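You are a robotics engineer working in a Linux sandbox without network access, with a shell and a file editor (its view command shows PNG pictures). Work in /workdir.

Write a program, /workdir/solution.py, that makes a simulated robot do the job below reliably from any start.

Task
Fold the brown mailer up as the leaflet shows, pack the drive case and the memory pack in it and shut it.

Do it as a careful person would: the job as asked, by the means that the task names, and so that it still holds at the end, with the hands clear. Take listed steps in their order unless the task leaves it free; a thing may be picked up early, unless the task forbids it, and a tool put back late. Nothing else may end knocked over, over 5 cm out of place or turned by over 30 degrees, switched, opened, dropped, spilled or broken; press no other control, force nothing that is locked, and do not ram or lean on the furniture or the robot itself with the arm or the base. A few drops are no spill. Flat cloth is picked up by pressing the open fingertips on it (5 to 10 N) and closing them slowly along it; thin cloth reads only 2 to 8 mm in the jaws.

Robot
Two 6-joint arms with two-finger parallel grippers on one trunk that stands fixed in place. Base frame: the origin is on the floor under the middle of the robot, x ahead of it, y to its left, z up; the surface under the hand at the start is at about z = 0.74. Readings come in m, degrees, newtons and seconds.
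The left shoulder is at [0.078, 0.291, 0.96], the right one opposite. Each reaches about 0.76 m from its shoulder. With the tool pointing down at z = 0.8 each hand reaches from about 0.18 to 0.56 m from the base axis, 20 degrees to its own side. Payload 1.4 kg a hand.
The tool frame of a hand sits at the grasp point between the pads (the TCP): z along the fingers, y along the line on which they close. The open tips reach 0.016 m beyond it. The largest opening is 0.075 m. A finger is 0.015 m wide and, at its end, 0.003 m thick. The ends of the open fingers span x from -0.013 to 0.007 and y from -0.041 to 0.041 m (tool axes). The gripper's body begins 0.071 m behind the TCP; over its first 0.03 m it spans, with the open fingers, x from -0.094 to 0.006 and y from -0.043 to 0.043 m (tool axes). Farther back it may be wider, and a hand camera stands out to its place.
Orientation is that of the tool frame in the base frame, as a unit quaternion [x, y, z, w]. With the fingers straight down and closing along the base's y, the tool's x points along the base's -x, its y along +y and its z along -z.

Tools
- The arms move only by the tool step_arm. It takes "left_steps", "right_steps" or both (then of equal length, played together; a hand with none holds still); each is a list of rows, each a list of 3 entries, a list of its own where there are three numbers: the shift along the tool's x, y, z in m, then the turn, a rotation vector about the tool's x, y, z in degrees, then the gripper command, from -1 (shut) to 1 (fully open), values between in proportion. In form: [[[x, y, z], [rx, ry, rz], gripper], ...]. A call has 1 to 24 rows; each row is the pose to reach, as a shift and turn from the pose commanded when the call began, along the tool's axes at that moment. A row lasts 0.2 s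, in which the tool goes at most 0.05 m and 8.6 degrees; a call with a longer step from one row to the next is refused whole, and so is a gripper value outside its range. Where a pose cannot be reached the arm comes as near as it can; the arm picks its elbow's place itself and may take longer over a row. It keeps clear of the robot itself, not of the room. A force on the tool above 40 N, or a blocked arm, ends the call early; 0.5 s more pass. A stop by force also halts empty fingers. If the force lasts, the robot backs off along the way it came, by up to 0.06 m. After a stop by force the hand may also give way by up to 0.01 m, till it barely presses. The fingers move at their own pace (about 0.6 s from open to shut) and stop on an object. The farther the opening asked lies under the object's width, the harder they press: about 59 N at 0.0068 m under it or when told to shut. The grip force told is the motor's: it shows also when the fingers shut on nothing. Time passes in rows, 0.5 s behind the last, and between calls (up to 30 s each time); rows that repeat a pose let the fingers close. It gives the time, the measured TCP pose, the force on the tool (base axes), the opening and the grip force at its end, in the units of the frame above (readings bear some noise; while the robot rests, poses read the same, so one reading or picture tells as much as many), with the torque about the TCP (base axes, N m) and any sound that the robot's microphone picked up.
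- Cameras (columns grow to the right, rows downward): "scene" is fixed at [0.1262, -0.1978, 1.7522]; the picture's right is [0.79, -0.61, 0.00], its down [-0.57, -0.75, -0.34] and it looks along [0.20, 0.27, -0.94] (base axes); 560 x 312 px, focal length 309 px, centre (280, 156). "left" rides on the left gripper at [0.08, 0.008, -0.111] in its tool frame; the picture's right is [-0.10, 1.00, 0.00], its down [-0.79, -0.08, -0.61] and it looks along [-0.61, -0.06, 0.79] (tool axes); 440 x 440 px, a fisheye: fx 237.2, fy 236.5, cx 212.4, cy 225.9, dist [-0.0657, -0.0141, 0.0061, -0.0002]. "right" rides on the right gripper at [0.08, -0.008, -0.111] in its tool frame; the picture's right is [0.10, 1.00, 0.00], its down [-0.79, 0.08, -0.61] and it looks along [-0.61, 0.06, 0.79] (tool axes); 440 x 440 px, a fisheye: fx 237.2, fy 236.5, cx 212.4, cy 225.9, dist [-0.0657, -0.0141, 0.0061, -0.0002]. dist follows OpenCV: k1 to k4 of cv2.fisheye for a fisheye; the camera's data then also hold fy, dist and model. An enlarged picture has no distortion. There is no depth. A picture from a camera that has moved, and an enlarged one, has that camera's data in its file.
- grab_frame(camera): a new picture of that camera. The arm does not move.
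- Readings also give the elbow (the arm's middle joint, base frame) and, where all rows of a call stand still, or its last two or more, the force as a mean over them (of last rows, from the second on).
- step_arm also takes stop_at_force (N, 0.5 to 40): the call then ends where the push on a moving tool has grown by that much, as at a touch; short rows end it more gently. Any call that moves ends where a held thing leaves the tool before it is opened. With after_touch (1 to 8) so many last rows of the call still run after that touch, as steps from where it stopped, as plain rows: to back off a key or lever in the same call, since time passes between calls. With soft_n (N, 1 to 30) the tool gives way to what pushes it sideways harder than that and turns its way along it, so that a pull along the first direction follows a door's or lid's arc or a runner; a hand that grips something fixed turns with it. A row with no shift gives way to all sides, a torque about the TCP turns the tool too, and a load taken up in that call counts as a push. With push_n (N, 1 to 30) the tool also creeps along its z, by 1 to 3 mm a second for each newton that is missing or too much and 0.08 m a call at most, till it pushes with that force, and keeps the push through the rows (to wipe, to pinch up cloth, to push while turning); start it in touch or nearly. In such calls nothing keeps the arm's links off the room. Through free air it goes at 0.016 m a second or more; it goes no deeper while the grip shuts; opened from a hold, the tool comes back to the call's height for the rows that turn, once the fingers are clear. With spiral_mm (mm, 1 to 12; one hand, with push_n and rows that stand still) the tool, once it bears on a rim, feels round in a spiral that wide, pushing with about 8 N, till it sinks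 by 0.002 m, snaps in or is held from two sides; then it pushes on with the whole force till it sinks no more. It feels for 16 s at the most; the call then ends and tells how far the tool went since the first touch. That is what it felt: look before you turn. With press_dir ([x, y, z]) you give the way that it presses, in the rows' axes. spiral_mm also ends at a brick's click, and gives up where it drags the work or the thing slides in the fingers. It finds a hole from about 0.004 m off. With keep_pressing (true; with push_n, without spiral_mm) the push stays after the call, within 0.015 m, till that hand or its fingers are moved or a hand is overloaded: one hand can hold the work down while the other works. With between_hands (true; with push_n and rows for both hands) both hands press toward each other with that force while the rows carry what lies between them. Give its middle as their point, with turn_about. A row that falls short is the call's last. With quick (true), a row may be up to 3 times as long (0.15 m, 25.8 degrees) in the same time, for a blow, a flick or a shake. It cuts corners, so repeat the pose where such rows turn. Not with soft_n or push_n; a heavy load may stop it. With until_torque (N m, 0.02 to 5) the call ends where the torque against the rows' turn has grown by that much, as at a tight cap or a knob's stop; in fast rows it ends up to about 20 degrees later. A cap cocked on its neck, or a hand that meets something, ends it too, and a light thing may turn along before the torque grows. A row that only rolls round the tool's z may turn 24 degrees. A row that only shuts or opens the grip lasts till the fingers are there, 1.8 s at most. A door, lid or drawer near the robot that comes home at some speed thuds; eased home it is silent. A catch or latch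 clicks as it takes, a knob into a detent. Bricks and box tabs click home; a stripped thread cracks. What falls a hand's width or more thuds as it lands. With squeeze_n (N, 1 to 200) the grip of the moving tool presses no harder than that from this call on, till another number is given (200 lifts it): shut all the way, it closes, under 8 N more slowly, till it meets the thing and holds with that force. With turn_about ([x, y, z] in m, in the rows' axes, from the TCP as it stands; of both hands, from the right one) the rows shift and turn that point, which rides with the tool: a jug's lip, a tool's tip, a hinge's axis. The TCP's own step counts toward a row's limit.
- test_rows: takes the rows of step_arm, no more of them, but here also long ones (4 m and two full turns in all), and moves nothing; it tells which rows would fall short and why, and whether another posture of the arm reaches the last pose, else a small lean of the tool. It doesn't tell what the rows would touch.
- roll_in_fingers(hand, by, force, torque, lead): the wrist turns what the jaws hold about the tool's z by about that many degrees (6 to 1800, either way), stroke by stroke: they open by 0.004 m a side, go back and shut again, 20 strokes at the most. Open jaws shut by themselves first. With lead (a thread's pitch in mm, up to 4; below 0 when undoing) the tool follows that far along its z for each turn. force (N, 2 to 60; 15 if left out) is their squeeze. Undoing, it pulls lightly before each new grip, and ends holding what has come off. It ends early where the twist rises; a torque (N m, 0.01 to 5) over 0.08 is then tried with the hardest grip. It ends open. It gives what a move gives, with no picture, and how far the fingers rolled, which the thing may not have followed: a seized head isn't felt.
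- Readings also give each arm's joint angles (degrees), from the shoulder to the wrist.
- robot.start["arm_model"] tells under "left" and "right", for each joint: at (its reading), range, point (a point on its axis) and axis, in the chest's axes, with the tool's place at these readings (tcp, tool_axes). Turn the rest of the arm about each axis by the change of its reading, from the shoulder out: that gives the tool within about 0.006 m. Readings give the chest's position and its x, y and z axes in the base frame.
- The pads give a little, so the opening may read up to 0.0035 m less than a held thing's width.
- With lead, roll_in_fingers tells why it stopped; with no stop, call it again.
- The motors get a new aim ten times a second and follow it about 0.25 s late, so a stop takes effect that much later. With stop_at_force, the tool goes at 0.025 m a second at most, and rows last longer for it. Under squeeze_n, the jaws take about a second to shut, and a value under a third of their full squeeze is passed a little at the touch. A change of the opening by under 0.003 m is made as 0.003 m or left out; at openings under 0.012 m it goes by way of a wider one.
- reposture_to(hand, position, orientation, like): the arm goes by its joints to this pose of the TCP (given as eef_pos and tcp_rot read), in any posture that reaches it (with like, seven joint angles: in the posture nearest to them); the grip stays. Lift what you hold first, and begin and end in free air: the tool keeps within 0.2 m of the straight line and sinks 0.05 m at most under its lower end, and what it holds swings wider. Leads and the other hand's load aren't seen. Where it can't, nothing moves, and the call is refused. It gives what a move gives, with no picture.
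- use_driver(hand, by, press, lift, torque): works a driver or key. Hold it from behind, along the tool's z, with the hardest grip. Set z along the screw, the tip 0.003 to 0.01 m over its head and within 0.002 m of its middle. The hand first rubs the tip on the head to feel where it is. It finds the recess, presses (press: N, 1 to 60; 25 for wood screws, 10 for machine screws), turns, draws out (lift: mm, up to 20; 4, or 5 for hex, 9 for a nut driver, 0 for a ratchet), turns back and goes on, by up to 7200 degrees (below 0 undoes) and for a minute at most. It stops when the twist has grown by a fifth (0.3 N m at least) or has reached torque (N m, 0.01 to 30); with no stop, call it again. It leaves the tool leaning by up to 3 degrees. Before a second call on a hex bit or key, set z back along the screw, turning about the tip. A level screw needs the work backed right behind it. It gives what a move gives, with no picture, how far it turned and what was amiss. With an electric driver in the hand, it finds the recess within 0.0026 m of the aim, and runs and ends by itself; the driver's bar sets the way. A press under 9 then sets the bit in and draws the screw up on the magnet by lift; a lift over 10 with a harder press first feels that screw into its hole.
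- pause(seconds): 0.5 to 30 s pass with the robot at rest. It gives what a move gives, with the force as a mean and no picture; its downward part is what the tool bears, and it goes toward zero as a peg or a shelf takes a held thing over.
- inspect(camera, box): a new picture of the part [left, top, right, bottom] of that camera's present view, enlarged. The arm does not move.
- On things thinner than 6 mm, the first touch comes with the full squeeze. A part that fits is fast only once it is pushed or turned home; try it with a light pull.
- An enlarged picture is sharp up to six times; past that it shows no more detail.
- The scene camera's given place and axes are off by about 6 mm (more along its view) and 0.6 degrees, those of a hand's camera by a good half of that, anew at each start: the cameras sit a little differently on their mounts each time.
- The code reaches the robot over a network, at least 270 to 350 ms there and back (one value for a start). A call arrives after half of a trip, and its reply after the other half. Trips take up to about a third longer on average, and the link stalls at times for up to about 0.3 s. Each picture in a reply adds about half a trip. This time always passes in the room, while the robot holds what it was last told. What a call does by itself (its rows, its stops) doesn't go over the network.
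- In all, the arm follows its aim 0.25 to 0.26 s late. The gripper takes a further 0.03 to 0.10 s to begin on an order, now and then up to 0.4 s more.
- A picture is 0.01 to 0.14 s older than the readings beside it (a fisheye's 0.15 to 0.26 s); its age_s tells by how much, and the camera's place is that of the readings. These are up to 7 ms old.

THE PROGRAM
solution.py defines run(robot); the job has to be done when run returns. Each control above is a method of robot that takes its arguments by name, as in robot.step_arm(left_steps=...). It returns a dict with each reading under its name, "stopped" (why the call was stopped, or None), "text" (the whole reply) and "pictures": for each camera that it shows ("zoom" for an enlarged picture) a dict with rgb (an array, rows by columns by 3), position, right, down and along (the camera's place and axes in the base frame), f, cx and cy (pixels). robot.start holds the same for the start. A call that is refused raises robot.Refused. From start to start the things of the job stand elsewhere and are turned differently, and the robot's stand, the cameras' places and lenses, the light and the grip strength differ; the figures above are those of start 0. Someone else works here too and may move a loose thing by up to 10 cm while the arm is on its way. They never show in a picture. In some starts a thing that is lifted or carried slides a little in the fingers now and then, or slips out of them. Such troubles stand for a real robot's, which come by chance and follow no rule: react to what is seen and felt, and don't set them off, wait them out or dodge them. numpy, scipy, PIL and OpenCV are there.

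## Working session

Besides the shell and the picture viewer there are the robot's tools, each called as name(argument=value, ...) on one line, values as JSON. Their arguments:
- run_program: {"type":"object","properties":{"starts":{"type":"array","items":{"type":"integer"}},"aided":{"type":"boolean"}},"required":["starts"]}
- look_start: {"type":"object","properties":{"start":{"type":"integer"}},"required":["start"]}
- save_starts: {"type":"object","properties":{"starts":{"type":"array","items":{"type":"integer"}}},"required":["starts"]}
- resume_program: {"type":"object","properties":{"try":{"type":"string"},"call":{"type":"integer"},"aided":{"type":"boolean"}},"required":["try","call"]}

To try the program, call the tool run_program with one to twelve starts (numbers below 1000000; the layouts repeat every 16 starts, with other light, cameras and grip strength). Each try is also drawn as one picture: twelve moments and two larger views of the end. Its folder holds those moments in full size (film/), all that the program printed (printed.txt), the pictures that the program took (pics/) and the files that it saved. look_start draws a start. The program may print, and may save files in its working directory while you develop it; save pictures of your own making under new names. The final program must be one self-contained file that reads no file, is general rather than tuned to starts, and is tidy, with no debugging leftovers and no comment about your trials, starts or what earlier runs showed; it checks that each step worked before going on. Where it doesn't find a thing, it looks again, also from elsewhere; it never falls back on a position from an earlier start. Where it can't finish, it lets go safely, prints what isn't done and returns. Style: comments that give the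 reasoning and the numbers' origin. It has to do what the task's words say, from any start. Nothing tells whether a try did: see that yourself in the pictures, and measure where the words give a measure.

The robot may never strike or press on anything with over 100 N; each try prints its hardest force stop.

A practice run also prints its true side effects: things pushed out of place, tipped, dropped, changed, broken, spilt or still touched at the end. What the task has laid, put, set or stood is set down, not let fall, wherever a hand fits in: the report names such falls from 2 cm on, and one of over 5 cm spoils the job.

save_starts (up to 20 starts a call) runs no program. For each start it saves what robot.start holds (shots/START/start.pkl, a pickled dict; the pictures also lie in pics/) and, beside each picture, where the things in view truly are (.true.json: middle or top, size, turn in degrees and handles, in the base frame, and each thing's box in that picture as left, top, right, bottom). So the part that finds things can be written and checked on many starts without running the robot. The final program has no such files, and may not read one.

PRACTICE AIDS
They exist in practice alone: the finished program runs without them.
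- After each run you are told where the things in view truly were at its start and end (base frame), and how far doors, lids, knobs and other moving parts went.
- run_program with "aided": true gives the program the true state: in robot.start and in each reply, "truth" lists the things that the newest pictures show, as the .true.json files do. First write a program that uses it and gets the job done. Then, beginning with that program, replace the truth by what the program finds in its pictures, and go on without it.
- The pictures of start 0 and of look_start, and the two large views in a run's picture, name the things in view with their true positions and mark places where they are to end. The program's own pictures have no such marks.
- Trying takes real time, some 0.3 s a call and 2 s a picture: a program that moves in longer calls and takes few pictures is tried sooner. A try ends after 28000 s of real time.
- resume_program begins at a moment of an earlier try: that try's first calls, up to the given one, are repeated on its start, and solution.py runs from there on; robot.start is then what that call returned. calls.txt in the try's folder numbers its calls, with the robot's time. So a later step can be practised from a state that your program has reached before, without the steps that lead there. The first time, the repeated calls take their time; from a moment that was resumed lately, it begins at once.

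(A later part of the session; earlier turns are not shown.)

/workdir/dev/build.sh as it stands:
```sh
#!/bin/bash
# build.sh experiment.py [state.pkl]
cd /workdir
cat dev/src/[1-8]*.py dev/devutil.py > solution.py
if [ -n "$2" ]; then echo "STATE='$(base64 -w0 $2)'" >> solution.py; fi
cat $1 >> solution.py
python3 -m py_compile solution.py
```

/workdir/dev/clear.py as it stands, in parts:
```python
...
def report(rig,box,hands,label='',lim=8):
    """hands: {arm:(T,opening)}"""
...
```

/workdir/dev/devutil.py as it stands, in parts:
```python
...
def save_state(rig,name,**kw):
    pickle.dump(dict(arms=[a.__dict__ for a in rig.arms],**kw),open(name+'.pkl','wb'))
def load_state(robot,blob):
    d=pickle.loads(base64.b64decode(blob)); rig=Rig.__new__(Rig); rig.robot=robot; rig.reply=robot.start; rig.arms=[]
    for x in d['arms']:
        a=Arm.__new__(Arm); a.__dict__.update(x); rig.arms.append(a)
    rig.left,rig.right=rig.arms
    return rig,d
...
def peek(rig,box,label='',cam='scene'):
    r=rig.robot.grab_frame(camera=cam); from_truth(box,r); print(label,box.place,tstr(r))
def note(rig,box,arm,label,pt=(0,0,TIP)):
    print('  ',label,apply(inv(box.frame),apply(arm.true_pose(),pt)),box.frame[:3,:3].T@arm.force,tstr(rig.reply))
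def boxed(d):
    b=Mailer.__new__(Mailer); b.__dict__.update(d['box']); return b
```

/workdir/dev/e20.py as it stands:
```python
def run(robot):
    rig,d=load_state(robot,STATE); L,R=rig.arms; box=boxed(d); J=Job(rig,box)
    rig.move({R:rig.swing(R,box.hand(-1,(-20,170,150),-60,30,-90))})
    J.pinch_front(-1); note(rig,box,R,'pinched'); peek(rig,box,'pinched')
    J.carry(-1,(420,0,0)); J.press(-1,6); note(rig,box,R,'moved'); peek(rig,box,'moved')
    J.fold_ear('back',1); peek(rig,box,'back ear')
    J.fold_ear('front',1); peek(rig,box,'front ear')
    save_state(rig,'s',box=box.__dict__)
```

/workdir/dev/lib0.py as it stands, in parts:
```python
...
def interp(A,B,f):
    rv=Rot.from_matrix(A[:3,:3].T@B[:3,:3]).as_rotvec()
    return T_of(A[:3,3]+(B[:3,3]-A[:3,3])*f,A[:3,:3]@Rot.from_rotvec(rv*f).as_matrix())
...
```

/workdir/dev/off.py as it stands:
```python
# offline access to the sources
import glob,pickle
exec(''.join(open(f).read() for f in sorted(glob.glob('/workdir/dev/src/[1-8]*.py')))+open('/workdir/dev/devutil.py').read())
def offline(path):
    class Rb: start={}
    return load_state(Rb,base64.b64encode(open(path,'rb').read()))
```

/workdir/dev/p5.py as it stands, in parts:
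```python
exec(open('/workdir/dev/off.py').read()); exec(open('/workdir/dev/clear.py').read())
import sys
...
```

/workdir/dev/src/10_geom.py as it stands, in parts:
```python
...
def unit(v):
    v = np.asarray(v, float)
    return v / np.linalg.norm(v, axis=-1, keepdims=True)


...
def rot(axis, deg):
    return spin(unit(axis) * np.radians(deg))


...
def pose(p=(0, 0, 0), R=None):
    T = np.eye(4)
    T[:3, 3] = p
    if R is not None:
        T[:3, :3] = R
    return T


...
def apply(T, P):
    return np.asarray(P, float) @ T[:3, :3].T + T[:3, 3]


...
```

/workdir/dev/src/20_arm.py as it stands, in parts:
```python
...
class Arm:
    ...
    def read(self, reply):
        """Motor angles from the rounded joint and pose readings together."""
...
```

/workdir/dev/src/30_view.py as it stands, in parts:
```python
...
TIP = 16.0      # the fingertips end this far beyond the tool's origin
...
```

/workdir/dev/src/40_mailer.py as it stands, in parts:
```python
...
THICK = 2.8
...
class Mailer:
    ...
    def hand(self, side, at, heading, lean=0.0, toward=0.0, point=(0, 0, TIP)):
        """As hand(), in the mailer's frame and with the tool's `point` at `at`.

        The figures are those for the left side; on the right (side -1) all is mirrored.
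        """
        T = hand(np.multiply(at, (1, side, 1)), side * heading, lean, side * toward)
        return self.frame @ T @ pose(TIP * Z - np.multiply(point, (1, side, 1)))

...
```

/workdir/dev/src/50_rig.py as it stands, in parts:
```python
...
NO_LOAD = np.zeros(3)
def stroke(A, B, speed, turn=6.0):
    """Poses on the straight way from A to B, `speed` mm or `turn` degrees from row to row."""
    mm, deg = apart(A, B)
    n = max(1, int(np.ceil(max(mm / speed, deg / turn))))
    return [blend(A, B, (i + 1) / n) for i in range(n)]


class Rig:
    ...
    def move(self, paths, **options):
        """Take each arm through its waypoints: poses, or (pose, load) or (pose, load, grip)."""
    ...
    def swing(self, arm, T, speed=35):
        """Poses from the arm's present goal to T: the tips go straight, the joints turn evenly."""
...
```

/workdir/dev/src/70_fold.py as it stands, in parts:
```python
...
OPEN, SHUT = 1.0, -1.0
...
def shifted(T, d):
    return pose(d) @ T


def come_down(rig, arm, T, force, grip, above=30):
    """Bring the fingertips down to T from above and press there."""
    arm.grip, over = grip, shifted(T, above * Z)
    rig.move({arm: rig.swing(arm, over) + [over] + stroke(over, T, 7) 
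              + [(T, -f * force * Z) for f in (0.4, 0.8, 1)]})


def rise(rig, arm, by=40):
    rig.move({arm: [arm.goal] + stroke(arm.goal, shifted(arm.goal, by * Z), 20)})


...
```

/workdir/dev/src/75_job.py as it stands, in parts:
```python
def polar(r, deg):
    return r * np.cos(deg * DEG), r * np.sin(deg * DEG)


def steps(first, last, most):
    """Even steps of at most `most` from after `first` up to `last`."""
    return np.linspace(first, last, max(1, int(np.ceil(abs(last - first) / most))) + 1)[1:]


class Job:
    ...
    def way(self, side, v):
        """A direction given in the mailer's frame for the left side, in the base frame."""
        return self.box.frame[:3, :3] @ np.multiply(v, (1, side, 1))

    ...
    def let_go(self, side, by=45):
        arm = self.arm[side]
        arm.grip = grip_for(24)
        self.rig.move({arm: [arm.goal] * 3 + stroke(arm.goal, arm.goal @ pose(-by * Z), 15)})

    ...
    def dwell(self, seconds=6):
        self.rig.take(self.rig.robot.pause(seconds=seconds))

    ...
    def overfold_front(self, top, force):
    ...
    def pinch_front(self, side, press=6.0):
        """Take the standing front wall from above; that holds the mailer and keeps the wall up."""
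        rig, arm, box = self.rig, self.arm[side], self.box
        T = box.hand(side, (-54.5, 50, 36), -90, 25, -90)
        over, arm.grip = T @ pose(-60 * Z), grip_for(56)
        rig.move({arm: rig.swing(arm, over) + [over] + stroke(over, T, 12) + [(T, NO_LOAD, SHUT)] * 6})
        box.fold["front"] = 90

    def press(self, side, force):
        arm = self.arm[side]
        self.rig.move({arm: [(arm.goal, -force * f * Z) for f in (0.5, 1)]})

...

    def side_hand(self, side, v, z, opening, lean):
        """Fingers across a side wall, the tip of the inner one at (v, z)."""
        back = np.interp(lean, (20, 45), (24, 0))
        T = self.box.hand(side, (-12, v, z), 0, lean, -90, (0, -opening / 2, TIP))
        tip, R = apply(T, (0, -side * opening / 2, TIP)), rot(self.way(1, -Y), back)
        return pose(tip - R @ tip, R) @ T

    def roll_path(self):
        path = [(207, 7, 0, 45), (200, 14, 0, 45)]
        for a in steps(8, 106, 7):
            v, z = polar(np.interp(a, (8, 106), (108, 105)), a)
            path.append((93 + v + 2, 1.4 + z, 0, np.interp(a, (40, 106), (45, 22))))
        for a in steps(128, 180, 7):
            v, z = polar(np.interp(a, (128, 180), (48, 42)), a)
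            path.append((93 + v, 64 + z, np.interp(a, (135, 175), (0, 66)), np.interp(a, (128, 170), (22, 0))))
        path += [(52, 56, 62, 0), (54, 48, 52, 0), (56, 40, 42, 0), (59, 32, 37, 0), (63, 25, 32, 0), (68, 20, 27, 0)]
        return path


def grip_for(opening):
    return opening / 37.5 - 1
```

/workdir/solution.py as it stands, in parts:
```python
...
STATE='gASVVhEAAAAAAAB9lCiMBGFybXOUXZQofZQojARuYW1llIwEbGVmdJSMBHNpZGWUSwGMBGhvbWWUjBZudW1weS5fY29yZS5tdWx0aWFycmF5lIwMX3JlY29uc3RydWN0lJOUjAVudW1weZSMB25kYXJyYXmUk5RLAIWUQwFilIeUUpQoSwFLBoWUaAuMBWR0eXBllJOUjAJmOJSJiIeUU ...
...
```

```bash
cd /workdir && cat > dev/e21.py <<'EOF'
def run(robot):
    rig,d=load_state(robot,STATE); L,R=rig.arms; box=boxed(d); J=Job(rig,box); side=1; arm=L
    P=J.roll_path(); first=J.side_hand(side,238,7,0,45); over=shifted(first,60*Z)
    rig.move({arm:rig.swing(arm,over)+stroke(over,first,15)+stroke(first,J.side_hand(side,*P[0]),10)})
    rows=[]
    for a,b in zip(P,P[1:]):
        w=unit(np.array([0,b[0]-a[0],b[1]-a[1]]))
        rows.append((J.side_hand(side,*b),1.3*J.way(side,w),grip_for(b[2])))
    i=0
    for n in (5,5,6,3,3,2,2,2,2):
        rig.move({arm:rows[i:i+n]}); i+=n
        note(rig,box,arm,np.round(P[i]),(0,-side*arm.opening/2,TIP))
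    print(i,len(rows))
    peek(rig,box,'down','left')
    T=J.side_hand(side,88,20,0,0)
    rig.move({arm:[(J.side_hand(side,88-g/2-3,20,g,0),NO_LOAD,grip_for(g)) for g in (24,18,12)]+[(T,NO_LOAD,SHUT)]*5}); note(rig,box,arm,'shut'); print(arm.opening)
    rig.move({arm:[(T,NO_LOAD,grip_for(34))]*4+stroke(T,shifted(T,70*Z),20)})
    peek(rig,box,'rolled','left'); peek(rig,box,'rolled')
    save_state(rig,'s',box=box.__dict__)
EOF
cat > dev/p7.py <<'EOF'
exec(open('/workdir/dev/off.py').read()); exec(open('/workdir/dev/clear.py').read())
rig,d=offline('/workdir/runs/038_start3/s.pkl'); L,R=rig.arms
b=boxed(d); J=Job(rig,b); H=R.goal
P=J.roll_path(); print(len(P))
report(rig,b,{L:(J.side_hand(1,238,7,0,45),0),R:(H,2)},'first',15)
report(rig,b,{L:(J.side_hand(1,*P[0]),0),R:(H,2)},'first',15)
b.fold['outer',1]=b.fold['top',1]=b.fold['inner',1]=b.fold['front ear',1]=b.fold['back ear',1]=90
for p in P[2::4]+P[-1:]+[(88,20,0,0)]:
    report(rig,b,{L:(J.side_hand(1,*p),p[2]),R:(H,2)},str(np.round(p)),10)
EOF
python3 dev/p7.py | sed 's/| R q=.*front:0) |/|/'; tail -2 runs/038_start3/calls.txt
```

```text
30
first | L q=[-10, 51, 96, 40, 46, -12] | hands 260 links 315
first | L q=[-6, 50, 99, 34, 45, -6] fing(innerL:10) | hands 229 links 285
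[199.  29.   0.  45.] | L q=[-4, 46, 100, 36, 45, -4] | hands 217 links 272
[173.  74.   0.  44.] | L q=[0, 38, 101, 37, 46, 2] | hands 175 links 233
[130. 102.   0.  34.] | L q=[11, 25, 109, 26, 58, 14] | hands 125 links 168
[ 79. 105.   0.  24.] | L q=[24, 20, 113, 17, 75, 25] | hands 75 links 100
[54. 89. 21. 12.] | L q=[32, 23, 110, 17, 92, 31] | hands 40 links 69
[51. 69. 64.  0.] | L q=[35, 27, 107, 23, 103, 34] | hands 13 links 56
[56 40 42  0] | L q=[35, 31, 108, 18, 103, 35] fing(feL:7,outerL:4,topL:5) | hands 20 links 45
[68 20 27  0] | L q=[35, 34, 110, 14, 103, 34] tip(outerL:1) fing(feL:4,outerL:1,topL:2,innerL:7) | hands 26 links 44
[88 20  0  0] | L q=[34, 33, 111, 13, 103, 33] tip(feL:0,outerL:0,innerL:0) fing(feL:1,outerL:0,topL:0,innerL:0) | hands 32 links 50
104 264.0 s step_arm
105 264.4 s grab_frame
```

```bash
cd /workdir && sed -i 's/T = box.hand(side, (-54.5, 50, 36), -90, 25, -90)/T = box.hand(side, (-54.5, 57, 40), -90, 31, -90)/' dev/src/75_job.py && sed -i 's/(128, 170), (22, 0))))/(128, 170), (22, 4))))/; s/path += \[(52, 56, 62, 0), (54, 48, 52, 0)/path += [(52, 56, 62, 4), (54, 48, 52, 2)/' dev/src/75_job.py && sed -i 's/^    P=J.roll_path(); first/    J.let_go(-1,30); peek(rig,box,"free"); J.pinch_front(-1); J.press(-1,8); peek(rig,box,"held")\n&/' dev/e21.py && sed -i 's/H=R.goal/H=b.hand(-1,(-54.5,57,40),-90,31,-90)/' dev/p7.py && python3 dev/p7.py | sed 's/| R q=.*front:0) |/|/' | tail -6 && dev/build.sh dev/e21.py runs/038_start3/s.pkl
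```

```text
[ 79. 105.   0.  24.] | L q=[24, 20, 113, 17, 75, 25] | hands 95 links 128
[54. 89. 21. 14.] | L q=[31, 23, 111, 16, 90, 30] | hands 55 links 100
[51. 69. 64.  4.] | L q=[33, 26, 110, 19, 99, 32] | hands 37 links 96
[56 40 42  0] | L q=[35, 31, 108, 18, 103, 35] fing(feL:7,outerL:4,topL:5) | hands 39 links 66
[68 20 27  0] | L q=[35, 34, 110, 14, 103, 34] tip(outerL:1) fing(feL:4,outerL:1,topL:2,innerL:7) | hands 44 links 60
[88 20  0  0] | L q=[34, 33, 111, 13, 103, 33] tip(feL:0,outerL:0,innerL:0) fing(feL:1,outerL:0,topL:0,innerL:0) | hands 50 links 66
```

resume_program(try="038_start3", call=105, aided=true)

```text
start 3: the program crashed; ended at 294 s after 15 calls; force stops 0; side effects: mailer front is still touched; mailer left front ear is still touched; picture: runs/039_start3/film.png
truly, at the start (base frame, m): brown mailer middle [0.383, -0.011, 0.741], turned -83.0 degrees; drive case middle [0.408, 0.301, 0.748], turned -161.0 degrees; brown mailer inside top [0.387, -0.011, 0.743], turned -83.0 degrees; memory pack middle [0.384, -0.375, 0.748], turned -52.0 degrees; brown mailer right inner wall middle [0.408, -0.201, 0.741], turned to 0.0 degrees (shut 90.0, open 0.0); brown mailer right wall top middle [0.404, -0.168, 0.741], turned to 0.0 degrees (shut 90.0, open 0.0); brown mailer right front ear middle [0.316, -0.135, 0.741], turned to -0.0 degrees (shut 90.0, open 0.0); brown mailer right outer wall middle [0.4, -0.134, 0.741], turned to -0.0 degrees (shut 90.0, open 0.0); brown mailer left front ear middle [0.286, 0.091, 0.741], turned to -0.0 degrees (shut 90.0, open 0.0); brown mailer right back ear middle [0.481, -0.113, 0.741], turned to 0.0 degrees (shut 90.0, open 0.0); brown mailer left outer wall middle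 [0.367, 0.112, 0.741], turned to -0.0 degrees (shut 90.0, open 0.0); brown mailer left wall top middle [0.363, 0.145, 0.741], turned to 0.0 degrees (shut 90.0, open 0.0); brown mailer left inner wall middle [0.358, 0.178, 0.741], turned to 0.0 degrees (shut 90.0, open 0.0); brown mailer front wall middle [0.3, -0.022, 0.741], turned to 0.0 degrees (shut 90.0, open 0.0); brown mailer back wall middle [0.467, 0.0, 0.741], turned to -0.0 degrees (shut 90.0, open 0.0); brown mailer left back ear middle [0.451, 0.112, 0.741], turned to 0.0 degrees (shut 90.0, open 0.0)
truly, at the end (base frame, m): brown mailer middle [0.432, -0.002, 0.741], turned -90.0 degrees; drive case middle [0.408, 0.301, 0.748], turned -161.0 degrees; brown mailer inside top [0.436, -0.002, 0.743], turned -90.0 degrees; memory pack middle [0.384, -0.375, 0.748], turned -52.0 degrees; brown mailer left front ear middle [0.401, 0.092, 0.771], turned to 79.6 degrees (shut 90.0, open 0.0); brown mailer right front ear middle [0.378, -0.116, 0.771], turned to -1.0 degrees (shut 90.0, open 0.0); brown mailer left outer wall middle [0.432, 0.122, 0.742], turned to 0.2 degrees (shut 90.0, open 0.0); brown mailer left back ear middle [0.472, 0.096, 0.776], turned to 71.1 degrees (shut 90.0, open 0.0); brown mailer front wall middle [0.378, -0.002, 0.772], turned to 90.1 degrees (shut 90.0, open 0.0); brown mailer left wall top middle [0.432, 0.156, 0.742], turned to 3.0 degrees (shut 90.0, open 0.0); brown mailer right outer wall middle [0.432, -0.126, 0.742], turned to 0.1 degrees (shut 90.0, open 0.0); brown mailer left inner wall middle [0.431, 0.185, 0.758], turned to 28.0 degrees (shut 90.0, open 0.0); brown mailer right wall top middle [0.432, -0.16, 0.742], turned to -0.0 degrees (shut 90.0, open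 0.0); brown mailer back wall middle [0.494, -0.002, 0.771], turned to 74.6 degrees (shut 90.0, open 0.0); brown mailer right back ear middle [0.494, -0.116, 0.769], turned to -0.8 degrees (shut 90.0, open 0.0); brown mailer left lid wing middle [0.515, 0.102, 0.851], turned to 0.0 degrees (shut 90.0, open 0.0)
truly, parts that move: brown mailer right inner wall turns from 90 (shut) to 0 (open) degrees: 0 at the start, 0 to 0 on the way, 0 at the end; brown mailer right wall top turns from 90 (shut) to 0 (open) degrees: 0 at the start, 0 to 0 on the way, -0 at the end; brown mailer right front ear turns from 90 (shut) to 0 (open) degrees: -0 at the start, -1 to -0 on the way, -1 at the end; brown mailer right outer wall turns from 90 (shut) to 0 (open) degrees: -0 at the start, -0 to 0.1 on the way, 0.1 at the end; brown mailer left front ear turns from 90 (shut) to 0 (open) degrees: -0 at the start, -1 to 135.7 on the way, 79.6 at the end; brown mailer right back ear turns from 90 (shut) to 0 (open) degrees: 0 at the start, -0.8 to 0 on the way, -0.8 at the end; brown mailer left outer wall turns from 90 (shut) to 0 (open) degrees: -0 at the start, -0 to 12.5 on the way, 0.2 at the end; brown mailer left wall top turns from 90 (shut) to 0 (open) degrees: 0 at the start, 0 to 10.4 on the way, 3 at the end
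free [421.9  -0.9   0.6] [432 -3 741 y0 t0] front=81 back=76 feL=79 beL=71 topL=5 innerL=28 feR=-1
held [421.9  -0.3   0.2] [432 -2 741 y0 t0] front=90 back=75 feL=79 beL=71 topL=5 innerL=28 feR=-1
   [182.  64.   0.  45.] [-14.6 181.4  64.9] [ 0.9  0.8 -1.6] [432 -2 742 y0 t0] front=90 back=75 feL=79 beL=71 outerL=12 topL=10 innerL=43 feR=-1
   [130. 102.   0.  34.] [-13.4 124.7 105.6] [ 2.1 -0.6 -0.6] [432 -2 742 y0 t0] front=90 back=75 feL=79 beL=71 topL=3 innerL=28 feR=-1
   [60. 98.  0. 19.] [-14.1  56.6  97.9] [ 1.2 -0.1  0.5] [432 -2 741 y0 t0] front=90 back=75 feL=79 beL=71 feR=-1
   [53. 84. 31. 11.] [-17.3  52.7  80.8] [-1.4  1.6  0.4] [432 -2 741 y0 t0] front=90 back=75 feL=79 beL=71 topL=3 feR=-1
   [51. 69. 64.  4.] [-16.6  51.8  64.1] [-0.1  0.2  1.2] [432 -2 742 y0 t0] front=90 back=75 feL=79 beL=71 topL=3 innerL=28 feR=-1
   [52 56 62  4] [-17.8  54.4  51.4] [-0.4 -0.2  0.5] [432 -2 741 y0 t0] front=90 back=75 feL=79 beL=71 topL=3 innerL=28 feR=-1
   [56 40 42  0] [-18.6  61.4  33.6] [-1.5  2.   0. ] [432 -2 741 y0 t0] front=90 back=75 feL=79 beL=71 topL=3 innerL=28 feR=-1
   [63 25 32  0] [-16.6  66.6  21.4] [0.2 0.3 0.6] [432 -2 741 y0 t0] front=90 back=75 feL=82 beL=71 topL=3 innerL=28 feR=-1
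Traceback (most recent call last):
  File "solution.py", line 1023, in run
    note(rig,box,arm,np.round(P[i]),(0,-side*arm.opening/2,TIP))
                              ~^^^
IndexError: list index out of range
```

```bash
cd /workdir && python3 - <<'EOF'
p='dev/src/75_job.py'; s=open(p).read()
a=s.index('        path = [(207, 7, 0, 45)'); b=s.index('        path += [(52, 56, 62')
s=s[:a]+'''        path = [(205, 7, 0, 48), (196, 7, 0, 48), (187, 8, 0, 48)]
        for a in steps(5, 101, 7):
            v, z = polar(90, a)
            path.append((93 + v, 1.4 + z, 0, np.interp(a, (40, 101), (48, 22))))
        for a in steps(122, 180, 8):
            v, z = polar(np.interp(a, (122, 150, 180), (32, 43, 42)), a)
            path.append((93 + v, 64 + z, np.interp(a, (135, 175), (0, 66)), np.interp(a, (122, 170), (22, 4))))
'''+s[b:]
open(p,'w').write(s)
EOF
sed -i 's/for n in (5,5,6,3,3,2,2,2,2):/for n in (4,3,3,3,3,3,3,2,2,2,2):/' dev/e21.py; python3 dev/p7.py | head -1; dev/build.sh dev/e21.py runs/038_start3/s.pkl
```

```text
31
```

resume_program(try="038_start3", call=105, aided=true)

```text
start 3: the program ran to its end; ended at 302 s after 22 calls; force stops 0; side effects: mailer front is still touched; picture: runs/040_start3/film.png
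truly, at the start (base frame, m): brown mailer middle [0.383, -0.011, 0.741], turned -83.0 degrees; drive case middle [0.408, 0.301, 0.748], turned -161.0 degrees; brown mailer inside top [0.387, -0.011, 0.743], turned -83.0 degrees; memory pack middle [0.384, -0.375, 0.748], turned -52.0 degrees; brown mailer right inner wall middle [0.408, -0.201, 0.741], turned to 0.0 degrees (shut 90.0, open 0.0); brown mailer right wall top middle [0.404, -0.168, 0.741], turned to 0.0 degrees (shut 90.0, open 0.0); brown mailer right front ear middle [0.316, -0.135, 0.741], turned to -0.0 degrees (shut 90.0, open 0.0); brown mailer right outer wall middle [0.4, -0.134, 0.741], turned to -0.0 degrees (shut 90.0, open 0.0); brown mailer left front ear middle [0.286, 0.091, 0.741], turned to -0.0 degrees (shut 90.0, open 0.0); brown mailer right back ear middle [0.481, -0.113, 0.741], turned to 0.0 degrees (shut 90.0, open 0.0); brown mailer left outer wall middle [0.367, 0.112, 0.741], turned to -0.0 degrees (shut 90.0, open 0.0); brown mailer left wall top middle [0.363, 0.145, 0.741], turned to 0.0 degrees (shut 90.0, open 0.0); brown mailer left inner wall middle [0.358, 0.178, 0.741], turned to 0.0 degrees (shut 90.0, open 0.0); brown mailer front wall middle [0.3, -0.022, 0.741], turned to 0.0 degrees (shut 90.0, open 0.0); brown mailer back wall middle [0.467, 0.0, 0.741], turned to -0.0 degrees (shut 90.0, open 0.0); brown mailer left back ear middle [0.451, 0.112, 0.741], turned to 0.0 degrees (shut 90.0, open 0.0)
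truly, at the end (base frame, m): brown mailer middle [0.432, -0.002, 0.741], turned -90.0 degrees; drive case middle [0.408, 0.301, 0.748], turned -161.0 degrees; brown mailer inside top [0.436, -0.002, 0.743], turned -90.0 degrees; memory pack middle [0.384, -0.375, 0.748], turned -52.0 degrees; brown mailer right front ear middle [0.378, -0.116, 0.771], turned to -1.0 degrees (shut 90.0, open 0.0); brown mailer front wall middle [0.378, -0.002, 0.772], turned to 90.1 degrees (shut 90.0, open 0.0); brown mailer left front ear middle [0.401, 0.092, 0.771], turned to 79.2 degrees (shut 90.0, open 0.0); brown mailer left back ear middle [0.472, 0.096, 0.776], turned to 71.1 degrees (shut 90.0, open 0.0); brown mailer right outer wall middle [0.432, -0.126, 0.742], turned to 0.1 degrees (shut 90.0, open 0.0); brown mailer left lid wing middle [0.516, 0.102, 0.851], turned to 0.0 degrees (shut 90.0, open 0.0); brown mailer left outer wall middle [0.432, 0.122, 0.743], turned to 2.1 degrees (shut 90.0, open 0.0); brown mailer right wall top middle [0.432, -0.16, 0.742], turned to -0.0 degrees (shut 90.0, open 0.0); brown mailer left wall top middle [0.432, 0.156, 0.744], turned to 2.7 degrees (shut 90.0, open 0.0); brown mailer left inner wall middle [0.432, 0.183, 0.762], turned to 32.0 degrees (shut 90.0, open 0.0); brown mailer right back ear middle [0.494, -0.116, 0.769], turned to -0.8 degrees (shut 90.0, open 0.0); brown mailer back wall middle [0.494, -0.002, 0.771], turned to 74.6 degrees (shut 90.0, open 0.0)
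truly, parts that move: brown mailer right inner wall turns from 90 (shut) to 0 (open) degrees: 0 at the start, 0 to 0 on the way, 0 at the end; brown mailer right wall top turns from 90 (shut) to 0 (open) degrees: 0 at the start, 0 to 0 on the way, -0 at the end; brown mailer right front ear turns from 90 (shut) to 0 (open) degrees: -0 at the start, -1 to -0 on the way, -1 at the end; brown mailer right outer wall turns from 90 (shut) to 0 (open) degrees: -0 at the start, -0 to 0.1 on the way, 0.1 at the end; brown mailer left front ear turns from 90 (shut) to 0 (open) degrees: -0 at the start, -0 to 90.5 on the way, 79.2 at the end; brown mailer right back ear turns from 90 (shut) to 0 (open) degrees: 0 at the start, -0.8 to 0 on the way, -0.8 at the end; brown mailer left outer wall turns from 90 (shut) to 0 (open) degrees: -0 at the start, -0 to 17.8 on the way, 2.1 at the end; brown mailer left wall top turns from 90 (shut) to 0 (open) degrees: 0 at the start, 0 to 13.2 on the way, 2.7 at the end
free [421.9  -0.9   0.6] [432 -3 741 y0 t0] front=81 back=76 feL=79 beL=71 topL=5 innerL=28 feR=-1
held [421.9  -0.3   0.2] [432 -2 741 y0 t0] front=90 back=75 feL=79 beL=71 topL=5 innerL=28 feR=-1
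   [178.  30.   0.  48.] [-14.7 177.9  31.6] [ 2.9  0.9 -2.3] [432 -2 742 y0 t0] front=90 back=75 feL=79 beL=71 outerL=8 topL=8 innerL=37 feR=-1
   [163.  58.   0.  48.] [-15.4 163.2  58.5] [-1.1  0.8 -1.1] [432 -2 741 y0 t0] front=90 back=75 feL=79 beL=71 outerL=18 topL=13 innerL=50 feR=-1
   [138.  79.   0.  40.] [-12.9 135.4  80.9] [ 1.   0.2 -0.6] [432 -2 741 y0 t0] front=90 back=75 feL=79 beL=71 outerL=2 topL=3 innerL=32 feR=-1
   [108.  90.   0.  31.] [-13.5 102.9  92.1] [ 3.8 -0.1 -0.8] [432 -2 741 y0 t0] front=90 back=75 feL=79 beL=71 outerL=2 topL=3 innerL=32 feR=-1
   [76. 90.  0. 22.] [-13.4  70.3  89.3] [ 0.1  0.6 -0.3] [432 -2 741 y0 t0] front=90 back=75 feL=79 beL=71 outerL=2 topL=3 feR=-1
   [60. 88. 14. 14.] [-13.3  55.2  89.9] [-2.3  1.  -0.3] [432 -2 741 y0 t0] front=90 back=75 feL=79 beL=71 outerL=2 topL=3 feR=-1
   [52. 75. 50.  6.] [-16.9  51.6  70.6] [-1.8  2.2 -0.3] [432 -2 741 y0 t0] front=90 back=75 feL=79 beL=71 outerL=2 topL=3 innerL=32 feR=-1
   [51. 64. 66.  4.] [-18.7  50.9  59.1] [ 0.8 -0.   0.5] [432 -2 741 y0 t0] front=90 back=75 feL=79 beL=71 outerL=2 topL=3 innerL=32 feR=-1
   [54 48 52  2] [-19.7  60.4  40.7] [-1.5  1.7 -0.2] [432 -2 741 y0 t0] front=90 back=75 feL=79 beL=71 outerL=2 topL=3 innerL=32 feR=-1
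   [59 32 37  0] [-18.2  66.6  25.2] [-0.1  0.6  0.7] [432 -2 741 y0 t0] front=90 back=75 feL=79 beL=71 outerL=2 topL=3 innerL=32 feR=-1
   [68 20 27  0] [-16.8  74.8  16.6] [-1.1  0.7  1.5] [432 -2 741 y0 t0] front=90 back=75 feL=79 beL=71 outerL=2 topL=3 innerL=32 feR=-1
30 30
down [421.9  -0.3   0.2] [432 -2 741 y0 t0] front=90 back=75 feL=79 beL=71 outerL=2 topL=3 innerL=32 feR=-1
   shut [-15.5  89.6  15.8] [ 1.  -0.4 -0.4] [432 -2 741 y0 t0] front=90 back=75 feL=90 beL=71 outerL=2 topL=3 innerL=32 feR=-1
2.1
rolled [421.9  -0.3   0.2] [432 -2 741 y0 t0] front=90 back=75 feL=79 beL=71 outerL=2 topL=3 innerL=32 feR=-1
rolled [421.9  -0.3   0.2] [432 -2 741 y0 t0] front=90 back=75 feL=79 beL=71 outerL=2 topL=3 innerL=32 feR=-1
```

```bash
cd /workdir && python3 - <<'EOF'
p='dev/src/75_job.py'; s=open(p).read()
a=s.index('    def side_hand'); b=s.index('def grip_for')
s=s[:a]+'''    def side_hand(self, side, v, z, opening, lean):
        """Fingers across a side wall, the end of the outer one's pad at (v, z)."""
        T = self.box.hand(side, (-22, v, z), 0, lean, -90, (0, opening / 2, TIP))
        tip = apply(T, (0, side * opening / 2, TIP))
        R = rot(self.way(1, -Y), np.interp(v, (105, 145), (18, 0)))
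        return pose(tip - R @ tip, R) @ T

    def roll_path(self):
        """Rows of (v, z, opening, lean, push along v, push along z)."""
        under = [(v, 6, 0, 50, np.interp(v, (150, 180), (-2, 0)), 0) for v in steps(238, 150, 11)]
        up = []
        for a in steps(8, 92, 7):
            (v, z), (dv, dz) = polar(53, a), polar(1, a + 90)
            up.append((93 + v - 4 * dv, 1.4 + z - 4 * dz, 0, 53, 2.5 * dv, 2.5 * dz))
        over = [(95, 54, g, 55, -2, 0) for g in steps(0, 52, 10)]
        over += [(93, 53, 52, lean, -1, -2) for lean in steps(55, 0, 6)]
        down = []
        for a in steps(12, 78, 10):
            v, z = polar(45, a)
            down.append((93, 61 - z, 7 + v, 0, 0, -2.5 * v / 45))
        return under, up, over, down


'''+s[b:]
open(p,'w').write(s)
EOF
cat > dev/e21.py <<'EOF'
def run(robot):
    rig,d=load_state(robot,STATE); L,R=rig.arms; box=boxed(d); J=Job(rig,box); side=1; arm=L
    J.let_go(-1,30); J.pinch_front(-1); J.press(-1,8); peek(rig,box,"held")
    first=J.side_hand(side,238,6,0,50); over=shifted(first,60*Z)
    rig.move({arm:rig.swing(arm,over)+stroke(over,first,15)})
    for k,P in enumerate(J.roll_path()):
        for i in range(0,len(P),4):
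            rig.move({arm:[(J.side_hand(side,*p[:4]),J.way(side,(0,*p[4:])),grip_for(p[2])) for p in P[i:i+4]]})
            note(rig,box,arm,np.round(P[i:i+4][-1][:4]),(0,side*arm.opening/2,TIP))
        if k==1: J.dwell(3)
    peek(rig,box,'down','left')
    T=J.side_hand(side,89,18,0,0)
    rig.move({arm:[(T,NO_LOAD,SHUT)]*5}); note(rig,box,arm,'shut'); print(arm.opening)
    rig.move({arm:[(T,NO_LOAD,grip_for(34))]*4+stroke(T,T@pose(-70*Z),20)})
    peek(rig,box,'rolled','left'); peek(rig,box,'rolled')
    save_state(rig,'s',box=box.__dict__)
EOF
cat > dev/p7.py <<'EOF'
exec(open('/workdir/dev/off.py').read()); exec(open('/workdir/dev/clear.py').read())
rig,d=offline('/workdir/runs/038_start3/s.pkl'); L,R=rig.arms
b=boxed(d); J=Job(rig,b); H=b.hand(-1,(-54.5,57,40),-90,31,-90)
P=sum(J.roll_path(),[]); print(len(P)); b.fold['back']=86
b.fold['outer',1]=b.fold['top',1]=b.fold['inner',1]=b.fold['front ear',1]=b.fold['back ear',1]=90
for p in P[::3]+P[-1:]+[(89,18,0,0)]:
    report(rig,b,{L:(J.side_hand(1,*p[:4]),p[2]),R:(H,2)},str(np.round(p[:4])),15)
EOF
python3 dev/p7.py | sed 's/| R q=.*front:0) |/|/'; dev/build.sh dev/e21.py runs/038_start3/s.pkl
```

```text
43
[227.   6.   0.  50.] | L q=[-10, 52, 98, 39, 41, -14] | R q=[31, 28, 115, 18, 64, -55] tip(front:0) fing(front:0,feR:11) | hands 273 links 332
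[194.   6.   0.  50.] | L q=[-5, 50, 102, 31, 40, -6] | R q=[31, 28, 115, 18, 64, -55] tip(front:0) fing(front:0,feR:11) | hands 245 links 299
[161.   6.   0.  50.] | L q=[0, 49, 105, 23, 40, 1] | R q=[31, 28, 115, 18, 64, -55] tip(front:0) fing(front:0,feR:11) | hands 212 links 267
[144.  18.   0.  53.] | L q=[1, 48, 106, 20, 37, 4] | R q=[31, 28, 115, 18, 64, -55] tip(front:0) fing(front:0,feR:11) | hands 196 links 254
[134.  35.   0.  53.] | L q=[3, 42, 111, 15, 37, 7] | R q=[31, 28, 115, 18, 64, -55] tip(front:0) fing(front:0,feR:11) | hands 180 links 243
[120.  47.   0.  53.] | L q=[5, 37, 118, 4, 38, 10] | R q=[31, 28, 115, 18, 64, -55] tip(front:0) fing(front:0,feR:11) | hands 160 links 227
[102.  54.   0.  53.] | L q=[9, 33, 124, -8, 40, 15] fing(outerL:13,topL:14,wingL:13) | R q=[31, 28, 115, 18, 64, -55] tip(front:0) fing(front:0,feR:11) | hands 141 links 208
[95. 54. 17. 55.] | L q=[10, 33, 124, -10, 39, 17] tip(outerL:1,topL:2,innerL:3) fing(feL:12,outerL:8,topL:7,innerL:10,wingL:10) | R q=[31, 28, 115, 18, 64, -55] tip(front:0) fing(front:0,feR:11) | hands 120 links 196
[95. 54. 43. 55.] | L q=[11, 31, 125, -10, 39, 19] tip(outerL:1) fing(feL:12,outerL:9,topL:10) | R q=[31, 28, 115, 18, 64, -55] tip(front:0) fing(front:0,feR:11) | hands 96 links 171
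[93. 53. 52. 44.] | L q=[17, 26, 124, -4, 53, 22] tip(feL:2,outerL:0) fing(feL:9,outerL:6,topL:7,innerL:12,wingL:9) | R q=[31, 28, 115, 18, 64, -55] tip(front:0) fing(front:0,feR:11) | hands 83 links 153
[93. 53. 52. 28.] | L q=[24, 25, 118, 7, 72, 26] tip(feL:2,outerL:0,topL:3) fing(feL:6,outerL:3,topL:5,innerL:10,wingL:11) | R q=[31, 28, 115, 18, 64, -55] tip(front:0) fing(front:0,feR:11) | hands 67 links 124
[93. 53. 52. 11.] | L q=[31, 28, 109, 19, 89, 31] tip(feL:2,outerL:0,topL:1) fing(feL:4,outerL:1,topL:2,innerL:7,wingL:12) | R q=[31, 28, 115, 18, 64, -55] tip(front:0) fing(front:0,feR:11) | hands 38 links 98
[93. 45. 49.  0.] | L q=[36, 34, 102, 27, 100, 36] tip(feL:2,outerL:0) fing(lid:13,feL:2,outerL:0,topL:0,innerL:5,wingL:13) | R q=[31, 28, 115, 18, 64, -55] tip(front:0) fing(front:0,feR:11) | hands 27 links 60
[93. 27. 36.  0.] | L q=[35, 35, 104, 23, 100, 35] tip(feL:2,outerL:0) fing(front:11,lid:12,feL:2,beL:13,outerL:0,topL:0,innerL:5,wingL:12) | R q=[31, 28, 115, 18, 64, -55] tip(front:0) fing(front:0,feR:11) | hands 37 links 57
[93. 17. 16.  0.] | L q=[34, 36, 106, 20, 99, 34] tip(feL:2,outerL:0) fing(front:8,lid:12,feL:2,beL:9,outerL:0,topL:0,innerL:5,wingL:12) | R q=[31, 28, 115, 18, 64, -55] tip(front:0) fing(front:0,feR:11) | hands 47 links 61
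[93. 17. 16.  0.] | L q=[34, 36, 106, 20, 99, 34] tip(feL:2,outerL:0) fing(front:8,lid:12,feL:2,beL:9,outerL:0,topL:0,innerL:5,wingL:12) | R q=[31, 28, 115, 18, 64, -55] tip(front:0) fing(front:0,feR:11) | hands 47 links 61
[89 18  0  0] | L q=[33, 35, 107, 20, 99, 33] tip(feL:0,outerL:0,innerL:0) fing(front:9,lid:12,feL:0,beL:9,outerL:0,topL:0,innerL:0,wingL:12) | R q=[31, 28, 115, 18, 64, -55] tip(front:0) fing(front:0,feR:11) | hands 52 links 65
```

resume_program(try="038_start3", call=105, aided=true)

```text
start 3: the program ran to its end; ended at 307 s after 22 calls; force stops 0; side effects: mailer front is still touched; mailer left inner is still touched; picture: runs/041_start3/film.png
truly, at the start (base frame, m): brown mailer middle [0.383, -0.011, 0.741], turned -83.0 degrees; drive case middle [0.408, 0.301, 0.748], turned -161.0 degrees; brown mailer inside top [0.387, -0.011, 0.743], turned -83.0 degrees; memory pack middle [0.384, -0.375, 0.748], turned -52.0 degrees; brown mailer right inner wall middle [0.408, -0.201, 0.741], turned to 0.0 degrees (shut 90.0, open 0.0); brown mailer right wall top middle [0.404, -0.168, 0.741], turned to 0.0 degrees (shut 90.0, open 0.0); brown mailer right front ear middle [0.316, -0.135, 0.741], turned to -0.0 degrees (shut 90.0, open 0.0); brown mailer right outer wall middle [0.4, -0.134, 0.741], turned to -0.0 degrees (shut 90.0, open 0.0); brown mailer left front ear middle [0.286, 0.091, 0.741], turned to -0.0 degrees (shut 90.0, open 0.0); brown mailer right back ear middle [0.481, -0.113, 0.741], turned to 0.0 degrees (shut 90.0, open 0.0); brown mailer left outer wall middle [0.367, 0.112, 0.741], turned to -0.0 degrees (shut 90.0, open 0.0); brown mailer left wall top middle [0.363, 0.145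, 0.741], turned to 0.0 degrees (shut 90.0, open 0.0); brown mailer left inner wall middle [0.358, 0.178, 0.741], turned to 0.0 degrees (shut 90.0, open 0.0); brown mailer front wall middle [0.3, -0.022, 0.741], turned to 0.0 degrees (shut 90.0, open 0.0); brown mailer back wall middle [0.467, 0.0, 0.741], turned to -0.0 degrees (shut 90.0, open 0.0); brown mailer left back ear middle [0.451, 0.112, 0.741], turned to 0.0 degrees (shut 90.0, open 0.0)
truly, at the end (base frame, m): brown mailer middle [0.432, -0.009, 0.741], turned -91.0 degrees; drive case middle [0.408, 0.301, 0.748], turned -161.0 degrees; brown mailer inside top [0.436, -0.009, 0.743], turned -91.0 degrees; memory pack middle [0.384, -0.375, 0.748], turned -52.0 degrees; brown mailer right front ear middle [0.376, -0.122, 0.771], turned to -1.0 degrees (shut 90.0, open 0.0); brown mailer left inner wall middle [0.433, 0.09, 0.811], turned to 77.3 degrees (shut 90.0, open 0.0); brown mailer front wall middle [0.378, -0.008, 0.772], turned to 90.2 degrees (shut 90.0, open 0.0); brown mailer left front ear middle [0.403, 0.083, 0.771], turned to 87.2 degrees (shut 90.0, open 0.0); brown mailer left wall top middle [0.434, 0.117, 0.797], turned to 22.9 degrees (shut 90.0, open 0.0); brown mailer left outer wall middle [0.433, 0.101, 0.768], turned to 58.5 degrees (shut 90.0, open 0.0); brown mailer right outer wall middle [0.43, -0.133, 0.742], turned to 0.0 degrees (shut 90.0, open 0.0); brown mailer left back ear middle [0.474, 0.086, 0.776], turned to 76.6 degrees (shut 90.0, open 0.0); brown mailer right wall top middle [0.43, -0.166, 0.742], turned to -0.0 degrees (shut 90.0, open 0.0); brown mailer right back ear middle [0.494, -0.123, 0.769], turned to -0.8 degrees (shut 90.0, open 0.0); brown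 mailer back wall middle [0.495, -0.009, 0.771], turned to 72.0 degrees (shut 90.0, open 0.0); brown mailer left lid wing middle [0.522, 0.095, 0.85], turned to 0.0 degrees (shut 90.0, open 0.0)
truly, parts that move: brown mailer right inner wall turns from 90 (shut) to 0 (open) degrees: 0 at the start, 0 to 0 on the way, 0 at the end; brown mailer right wall top turns from 90 (shut) to 0 (open) degrees: 0 at the start, 0 to 0 on the way, -0 at the end; brown mailer right front ear turns from 90 (shut) to 0 (open) degrees: -0 at the start, -1 to -0 on the way, -1 at the end; brown mailer right outer wall turns from 90 (shut) to 0 (open) degrees: -0 at the start, -0 to 0.1 on the way, 0 at the end; brown mailer left front ear turns from 90 (shut) to 0 (open) degrees: -0 at the start, -0 to 90 on the way, 87.2 at the end; brown mailer right back ear turns from 90 (shut) to 0 (open) degrees: 0 at the start, -0.8 to 0 on the way, -0.8 at the end; brown mailer left outer wall turns from 90 (shut) to 0 (open) degrees: -0 at the start, -0 to 90.4 on the way, 58.5 at the end; brown mailer left wall top turns from 90 (shut) to 0 (open) degrees: 0 at the start, 0 to 44.8 on the way, 22.9 at the end
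held [420.9  -1.7   0.1] [431 -3 741 y0 t0] front=90 back=74 feL=79 beL=71 topL=5 innerL=28 feR=-1
   [194.   6.   0.  50.] [-24.7 195.7   5. ] [ 1.5  0.7 -1.4] [431 -3 741 y0 t0] front=90 back=74 feL=79 beL=71 topL=5 innerL=28 feR=-1
   [150.   6.   0.  50.] [-21.6 156.4   7.6] [-0.8  4.7  0.4] [431 -6 741 y0 t0] front=90 back=74 feL=79 beL=71 outerL=7 topL=10 innerL=41 feR=-1
   [138.  29.   0.  53.] [-20.1 149.3  25.2] [ 1.8  6.8 -1.3] [431 -6 741 y-1 t0] front=89 back=74 feL=80 beL=71 outerL=23 topL=7 innerL=29 feR=-1
   [120.  47.   0.  53.] [-22.7 120.3  44.6] [ 1.9  2.3 -0.9] [431 -6 741 y-1 t0] front=90 back=71 feL=87 beL=76 outerL=58 topL=5 innerL=28 feR=-1
   [95. 55.  0. 53.] [-23.5  93.1  53.9] [ 1.4  1.5 -1.7] [431 -6 741 y-1 t0] front=90 back=71 feL=89 beL=89 outerL=88 topL=5 innerL=28 feR=-1
   [95. 54. 35. 55.] [-17.6  99.6  51.1] [ 2.8  1.  -0.8] [432 -9 742 y-1 t0] front=90 back=71 feL=90 beL=91 outerL=90 topL=10 innerL=35 feR=-1
   [93. 53. 52. 44.] [-24.3  94.4  50.4] [0.4 1.  0.6] [432 -9 741 y-1 t0] front=90 back=71 feL=90 beL=91 outerL=90 topL=13 innerL=51 feR=-1
   [93. 53. 52. 22.] [-26.7  92.8  53.4] [-2.7  1.6  2.5] [432 -9 741 y-1 t0] front=90 back=71 feL=90 beL=91 outerL=90 topL=18 innerL=69 feR=-1
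   [93. 53. 52.  0.] [-26.2  89.1  51.8] [0.  1.7 1.1] [432 -9 741 y-1 t0] front=90 back=71 feL=90 beL=90 outerL=90 topL=17 innerL=94 feR=-1
   [93. 27. 36.  0.] [-24.6  89.4  32.2] [-0.7 -0.9  3.9] [432 -9 741 y-1 t0] front=90 back=71 feL=90 beL=90 outerL=90 topL=18 innerL=121 feR=-1
   [93. 17. 16.  0.] [-24.5  89.9  31.4] [-2.2  1.7  5.3] [432 -9 741 y-1 t0] front=90 back=71 feL=90 beL=90 outerL=90 topL=29 innerL=120 feR=-1
down [422.   -7.3  -0.6] [432 -9 741 y-1 t0] front=90 back=71 feL=90 beL=90 outerL=90 topL=32 innerL=121 feR=-1
   shut [-26.6  86.8  31.8] [-4.1  3.7  8.8] [432 -9 741 y-1 t0] front=90 back=72 feL=90 beL=90 outerL=90 topL=45 innerL=121 feR=-1
15.0
rolled [422.   -6.9  -0.5] [432 -9 741 y-1 t0] front=90 back=72 feL=87 beL=77 outerL=58 topL=23 innerL=77 feR=-1
rolled [422.   -6.9  -0.5] [432 -9 741 y-1 t0] front=90 back=72 feL=87 beL=77 outerL=58 innerL=77 feR=-1
```

```bash
cd /workdir
cat > dev/e22.py <<'EOF'
def run(robot):
    rig,d=load_state(robot,STATE); L,R=rig.arms; box=boxed(d); J=Job(rig,box)
    rig.move({R:rig.swing(R,box.hand(-1,(0,170,150),-60,30,-90))})
    come_down(rig,R,box.hand(-1,(8,42,THICK),-90,27,-72),22,SHUT,80)
    def at(a,off):
        u,z=polar(47,a); du,dz=polar(off,a-90)
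        return box.hand(1,(-54-u-du,55,z+dz),-90,35,-85)
    def inside(a,hold):
        f=at(115,0); L.grip=SHUT; o=shifted(f,50*Z)
        rig.move({L:rig.swing(L,o)+stroke(o,f,15)+[at(x,-8) for x in steps(115,a,8)]}); J.dwell(hold); note(rig,box,L,'out')
        rig.move({L:[at(x,-8) for x in steps(a,115,8)]+stroke(f,o,20)}); note(rig,box,L,'rest'); J.dwell(3); peek(rig,box,'rest')
    def over(top,force,hold):
        J.dwell=lambda s=6: Job.dwell(J,hold)
        J.overfold_front(top,force); J.dwell=lambda s=6: Job.dwell(J,s)
        rise(rig,L,70); peek(rig,box,'rest')
    inside(66,0.5); over(100,1,0.5); inside(66,8); over(100,1,0.5); over(138,7,20); over(143,12,12); inside(70,0.5)
EOF
dev/build.sh dev/e22.py runs/036_start3/s.pkl
```

```text
(no output)
```

resume_program(try="036_start3", call=83, aided=true)

```text
start 3: the program ran to its end; ended at 348 s after 41 calls; force stops 0; side effects: mailer is still touched; picture: runs/042_start3/film.png
truly, at the start (base frame, m): brown mailer middle [0.383, -0.011, 0.741], turned -83.0 degrees; drive case middle [0.408, 0.301, 0.748], turned -161.0 degrees; brown mailer inside top [0.387, -0.011, 0.743], turned -83.0 degrees; memory pack middle [0.384, -0.375, 0.748], turned -52.0 degrees; brown mailer right inner wall middle [0.408, -0.201, 0.741], turned to 0.0 degrees (shut 90.0, open 0.0); brown mailer right wall top middle [0.404, -0.168, 0.741], turned to 0.0 degrees (shut 90.0, open 0.0); brown mailer right front ear middle [0.316, -0.135, 0.741], turned to -0.0 degrees (shut 90.0, open 0.0); brown mailer right outer wall middle [0.4, -0.134, 0.741], turned to -0.0 degrees (shut 90.0, open 0.0); brown mailer left front ear middle [0.286, 0.091, 0.741], turned to -0.0 degrees (shut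 90.0, open 0.0); brown mailer right back ear middle [0.481, -0.113, 0.741], turned to 0.0 degrees (shut 90.0, open 0.0); brown mailer left outer wall middle [0.367, 0.112, 0.741], turned to -0.0 degrees (shut 90.0, open 0.0); brown mailer left wall top middle [0.363, 0.145, 0.741], turned to 0.0 degrees (shut 90.0, open 0.0); brown mailer left inner wall middle [0.358, 0.178, 0.741], turned to 0.0 degrees (shut 90.0, open 0.0); brown mailer front wall middle [0.3, -0.022, 0.741], turned to 0.0 degrees (shut 90.0, open 0.0); brown mailer back wall middle [0.467, 0.0, 0.741], turned to -0.0 degrees (shut 90.0, open 0.0); brown mailer left back ear middle [0.451, 0.112, 0.741], turned to 0.0 degrees (shut 90.0, open 0.0)
truly, at the end (base frame, m): brown mailer middle [0.385, -0.016, 0.741], turned -105.0 degrees; drive case middle [0.408, 0.301, 0.748], turned -161.0 degrees; brown mailer inside top [0.389, -0.017, 0.743], turned -105.0 degrees; memory pack middle [0.384, -0.375, 0.748], turned -52.0 degrees; brown mailer back wall middle [0.442, -0.031, 0.772], turned to 80.4 degrees (shut 90.0, open 0.0); brown mailer right outer wall middle [0.354, -0.136, 0.742], turned to 0.0 degrees (shut 90.0, open 0.0); brown mailer front wall middle [0.325, 0.0, 0.771], turned to 75.5 degrees (shut 90.0, open 0.0); brown mailer right back ear middle [0.414, -0.141, 0.77], turned to -0.8 degrees (shut 90.0, open 0.0); brown mailer left front ear middle [0.354, 0.11, 0.77], turned to -1.0 degrees (shut 90.0, open 0.0); brown mailer right front ear middle [0.297, -0.11, 0.77], turned to -1.0 degrees (shut 90.0, open 0.0); brown mailer right wall top middle [0.345, -0.168, 0.742], turned to -0.0 degrees (shut 90.0, open 0.0); brown mailer left lid wing middle [0.481, 0.067, 0.854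], turned to 0.0 degrees (shut 90.0, open 0.0); brown mailer left outer wall middle [0.416, 0.104, 0.742], turned to 0.1 degrees (shut 90.0, open 0.0); brown mailer lid middle [0.455, -0.034, 0.854], turned to 1.3 degrees (shut 90.0, open 0.0); brown mailer right lid wing middle [0.428, -0.135, 0.854], turned to 0.0 degrees (shut 90.0, open 0.0); brown mailer left back ear middle [0.471, 0.079, 0.77], turned to -0.8 degrees (shut 90.0, open 0.0)
truly, parts that move: brown mailer right inner wall turns from 90 (shut) to 0 (open) degrees: 0 at the start, 0 to 0 on the way, 0 at the end; brown mailer right wall top turns from 90 (shut) to 0 (open) degrees: 0 at the start, 0 to 0 on the way, -0 at the end; brown mailer right front ear turns from 90 (shut) to 0 (open) degrees: -0 at the start, -1 to -0 on the way, -1 at the end; brown mailer right outer wall turns from 90 (shut) to 0 (open) degrees: -0 at the start, -0 to -0 on the way, 0 at the end; brown mailer left front ear turns from 90 (shut) to 0 (open) degrees: -0 at the start, -1 to -0 on the way, -1 at the end; brown mailer right back ear turns from 90 (shut) to 0 (open) degrees: 0 at the start, -0.8 to 0 on the way, -0.8 at the end; brown mailer left outer wall turns from 90 (shut) to 0 (open) degrees: -0 at the start, -0 to 0.1 on the way, 0.1 at the end; brown mailer left wall top turns from 90 (shut) to 0 (open) degrees: 0 at the start, 0 to 4.9 on the way, 4.8 at the end
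   out [-64.5  54.7  45.9] [ 1.9  0.3 -0.4] [381 -14 741 y-12 t0] front=72 back=81 lid=1 feL=-1 topL=5 feR=-1
   rest [-37.2  58.   90.9] [-0.7 -0.1 -0.4] [381 -14 741 y-12 t0] front=72 back=81 lid=1 feL=-1 feR=-1
rest [371.4 -12.1 -11.9] [381 -14 741 y-12 t0] front=72 back=81 lid=1 feL=-1 feR=-1
   100 [-44.3  53.9  48.5] [-1.8  0.3  1.1] [381 -14 741 y-12 t0] front=106 back=81 lid=1 feL=-1 topL=5 feR=-1
rest [371.4 -12.1 -11.9] [381 -14 741 y-12 t0] front=80 back=81 lid=1 feL=-1 feR=-1
   out [-64.8  55.5  45.6] [ 2.  -0.1 -0.8] [381 -14 741 y-12 t0] front=71 back=81 lid=1 feL=-1 topL=5 feR=-1
   rest [-36.7  56.6  89.9] [-0.2  0.1 -2.4] [381 -14 741 y-12 t0] front=71 back=81 lid=1 feL=-1 feR=-1
rest [371.4 -12.1 -11.9] [381 -14 741 y-12 t0] front=71 back=81 lid=1 feL=-1 feR=-1
   100 [-47.3  55.   48. ] [-2.8  0.7  0.6] [382 -14 741 y-12 t0] front=102 back=81 lid=1 feL=-1 topL=5 feR=-1
rest [371.6 -12.1 -11.9] [382 -14 741 y-12 t0] front=80 back=81 lid=1 feL=-1 feR=-1
   138 [-36.5  55.9  32.2] [-8.1  1.3  5.6] [382 -14 741 y-12 t0] front=121 back=81 lid=1 feL=-1 topL=5 feR=-1
rest [372.  -12.3 -12.1] [382 -14 741 y-12 t0] front=80 back=81 lid=1 feL=-1 feR=-1
   143 [-34.4  57.2  25. ] [-8.5 -0.8  8.5] [385 -16 741 y-15 t0] front=122 back=80 lid=1 feL=-1 topL=5 feR=-1
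rest [375.2 -14.  -14.5] [385 -16 741 y-15 t0] front=80 back=80 lid=1 feL=-1 feR=-1
   out [-61.7  55.   45.6] [ 0.7  0.9 -0.2] [385 -16 741 y-15 t0] front=76 back=80 lid=1 feL=-1 topL=5 feR=-1
   rest [-36.   57.3  90.8] [ 0.9 -1.1 -0.7] [385 -16 741 y-15 t0] front=76 back=80 lid=1 feL=-1 feR=-1
rest [375.2 -14.  -14.5] [385 -16 741 y-15 t0] front=76 back=80 lid=1 feL=-1 feR=-1
```

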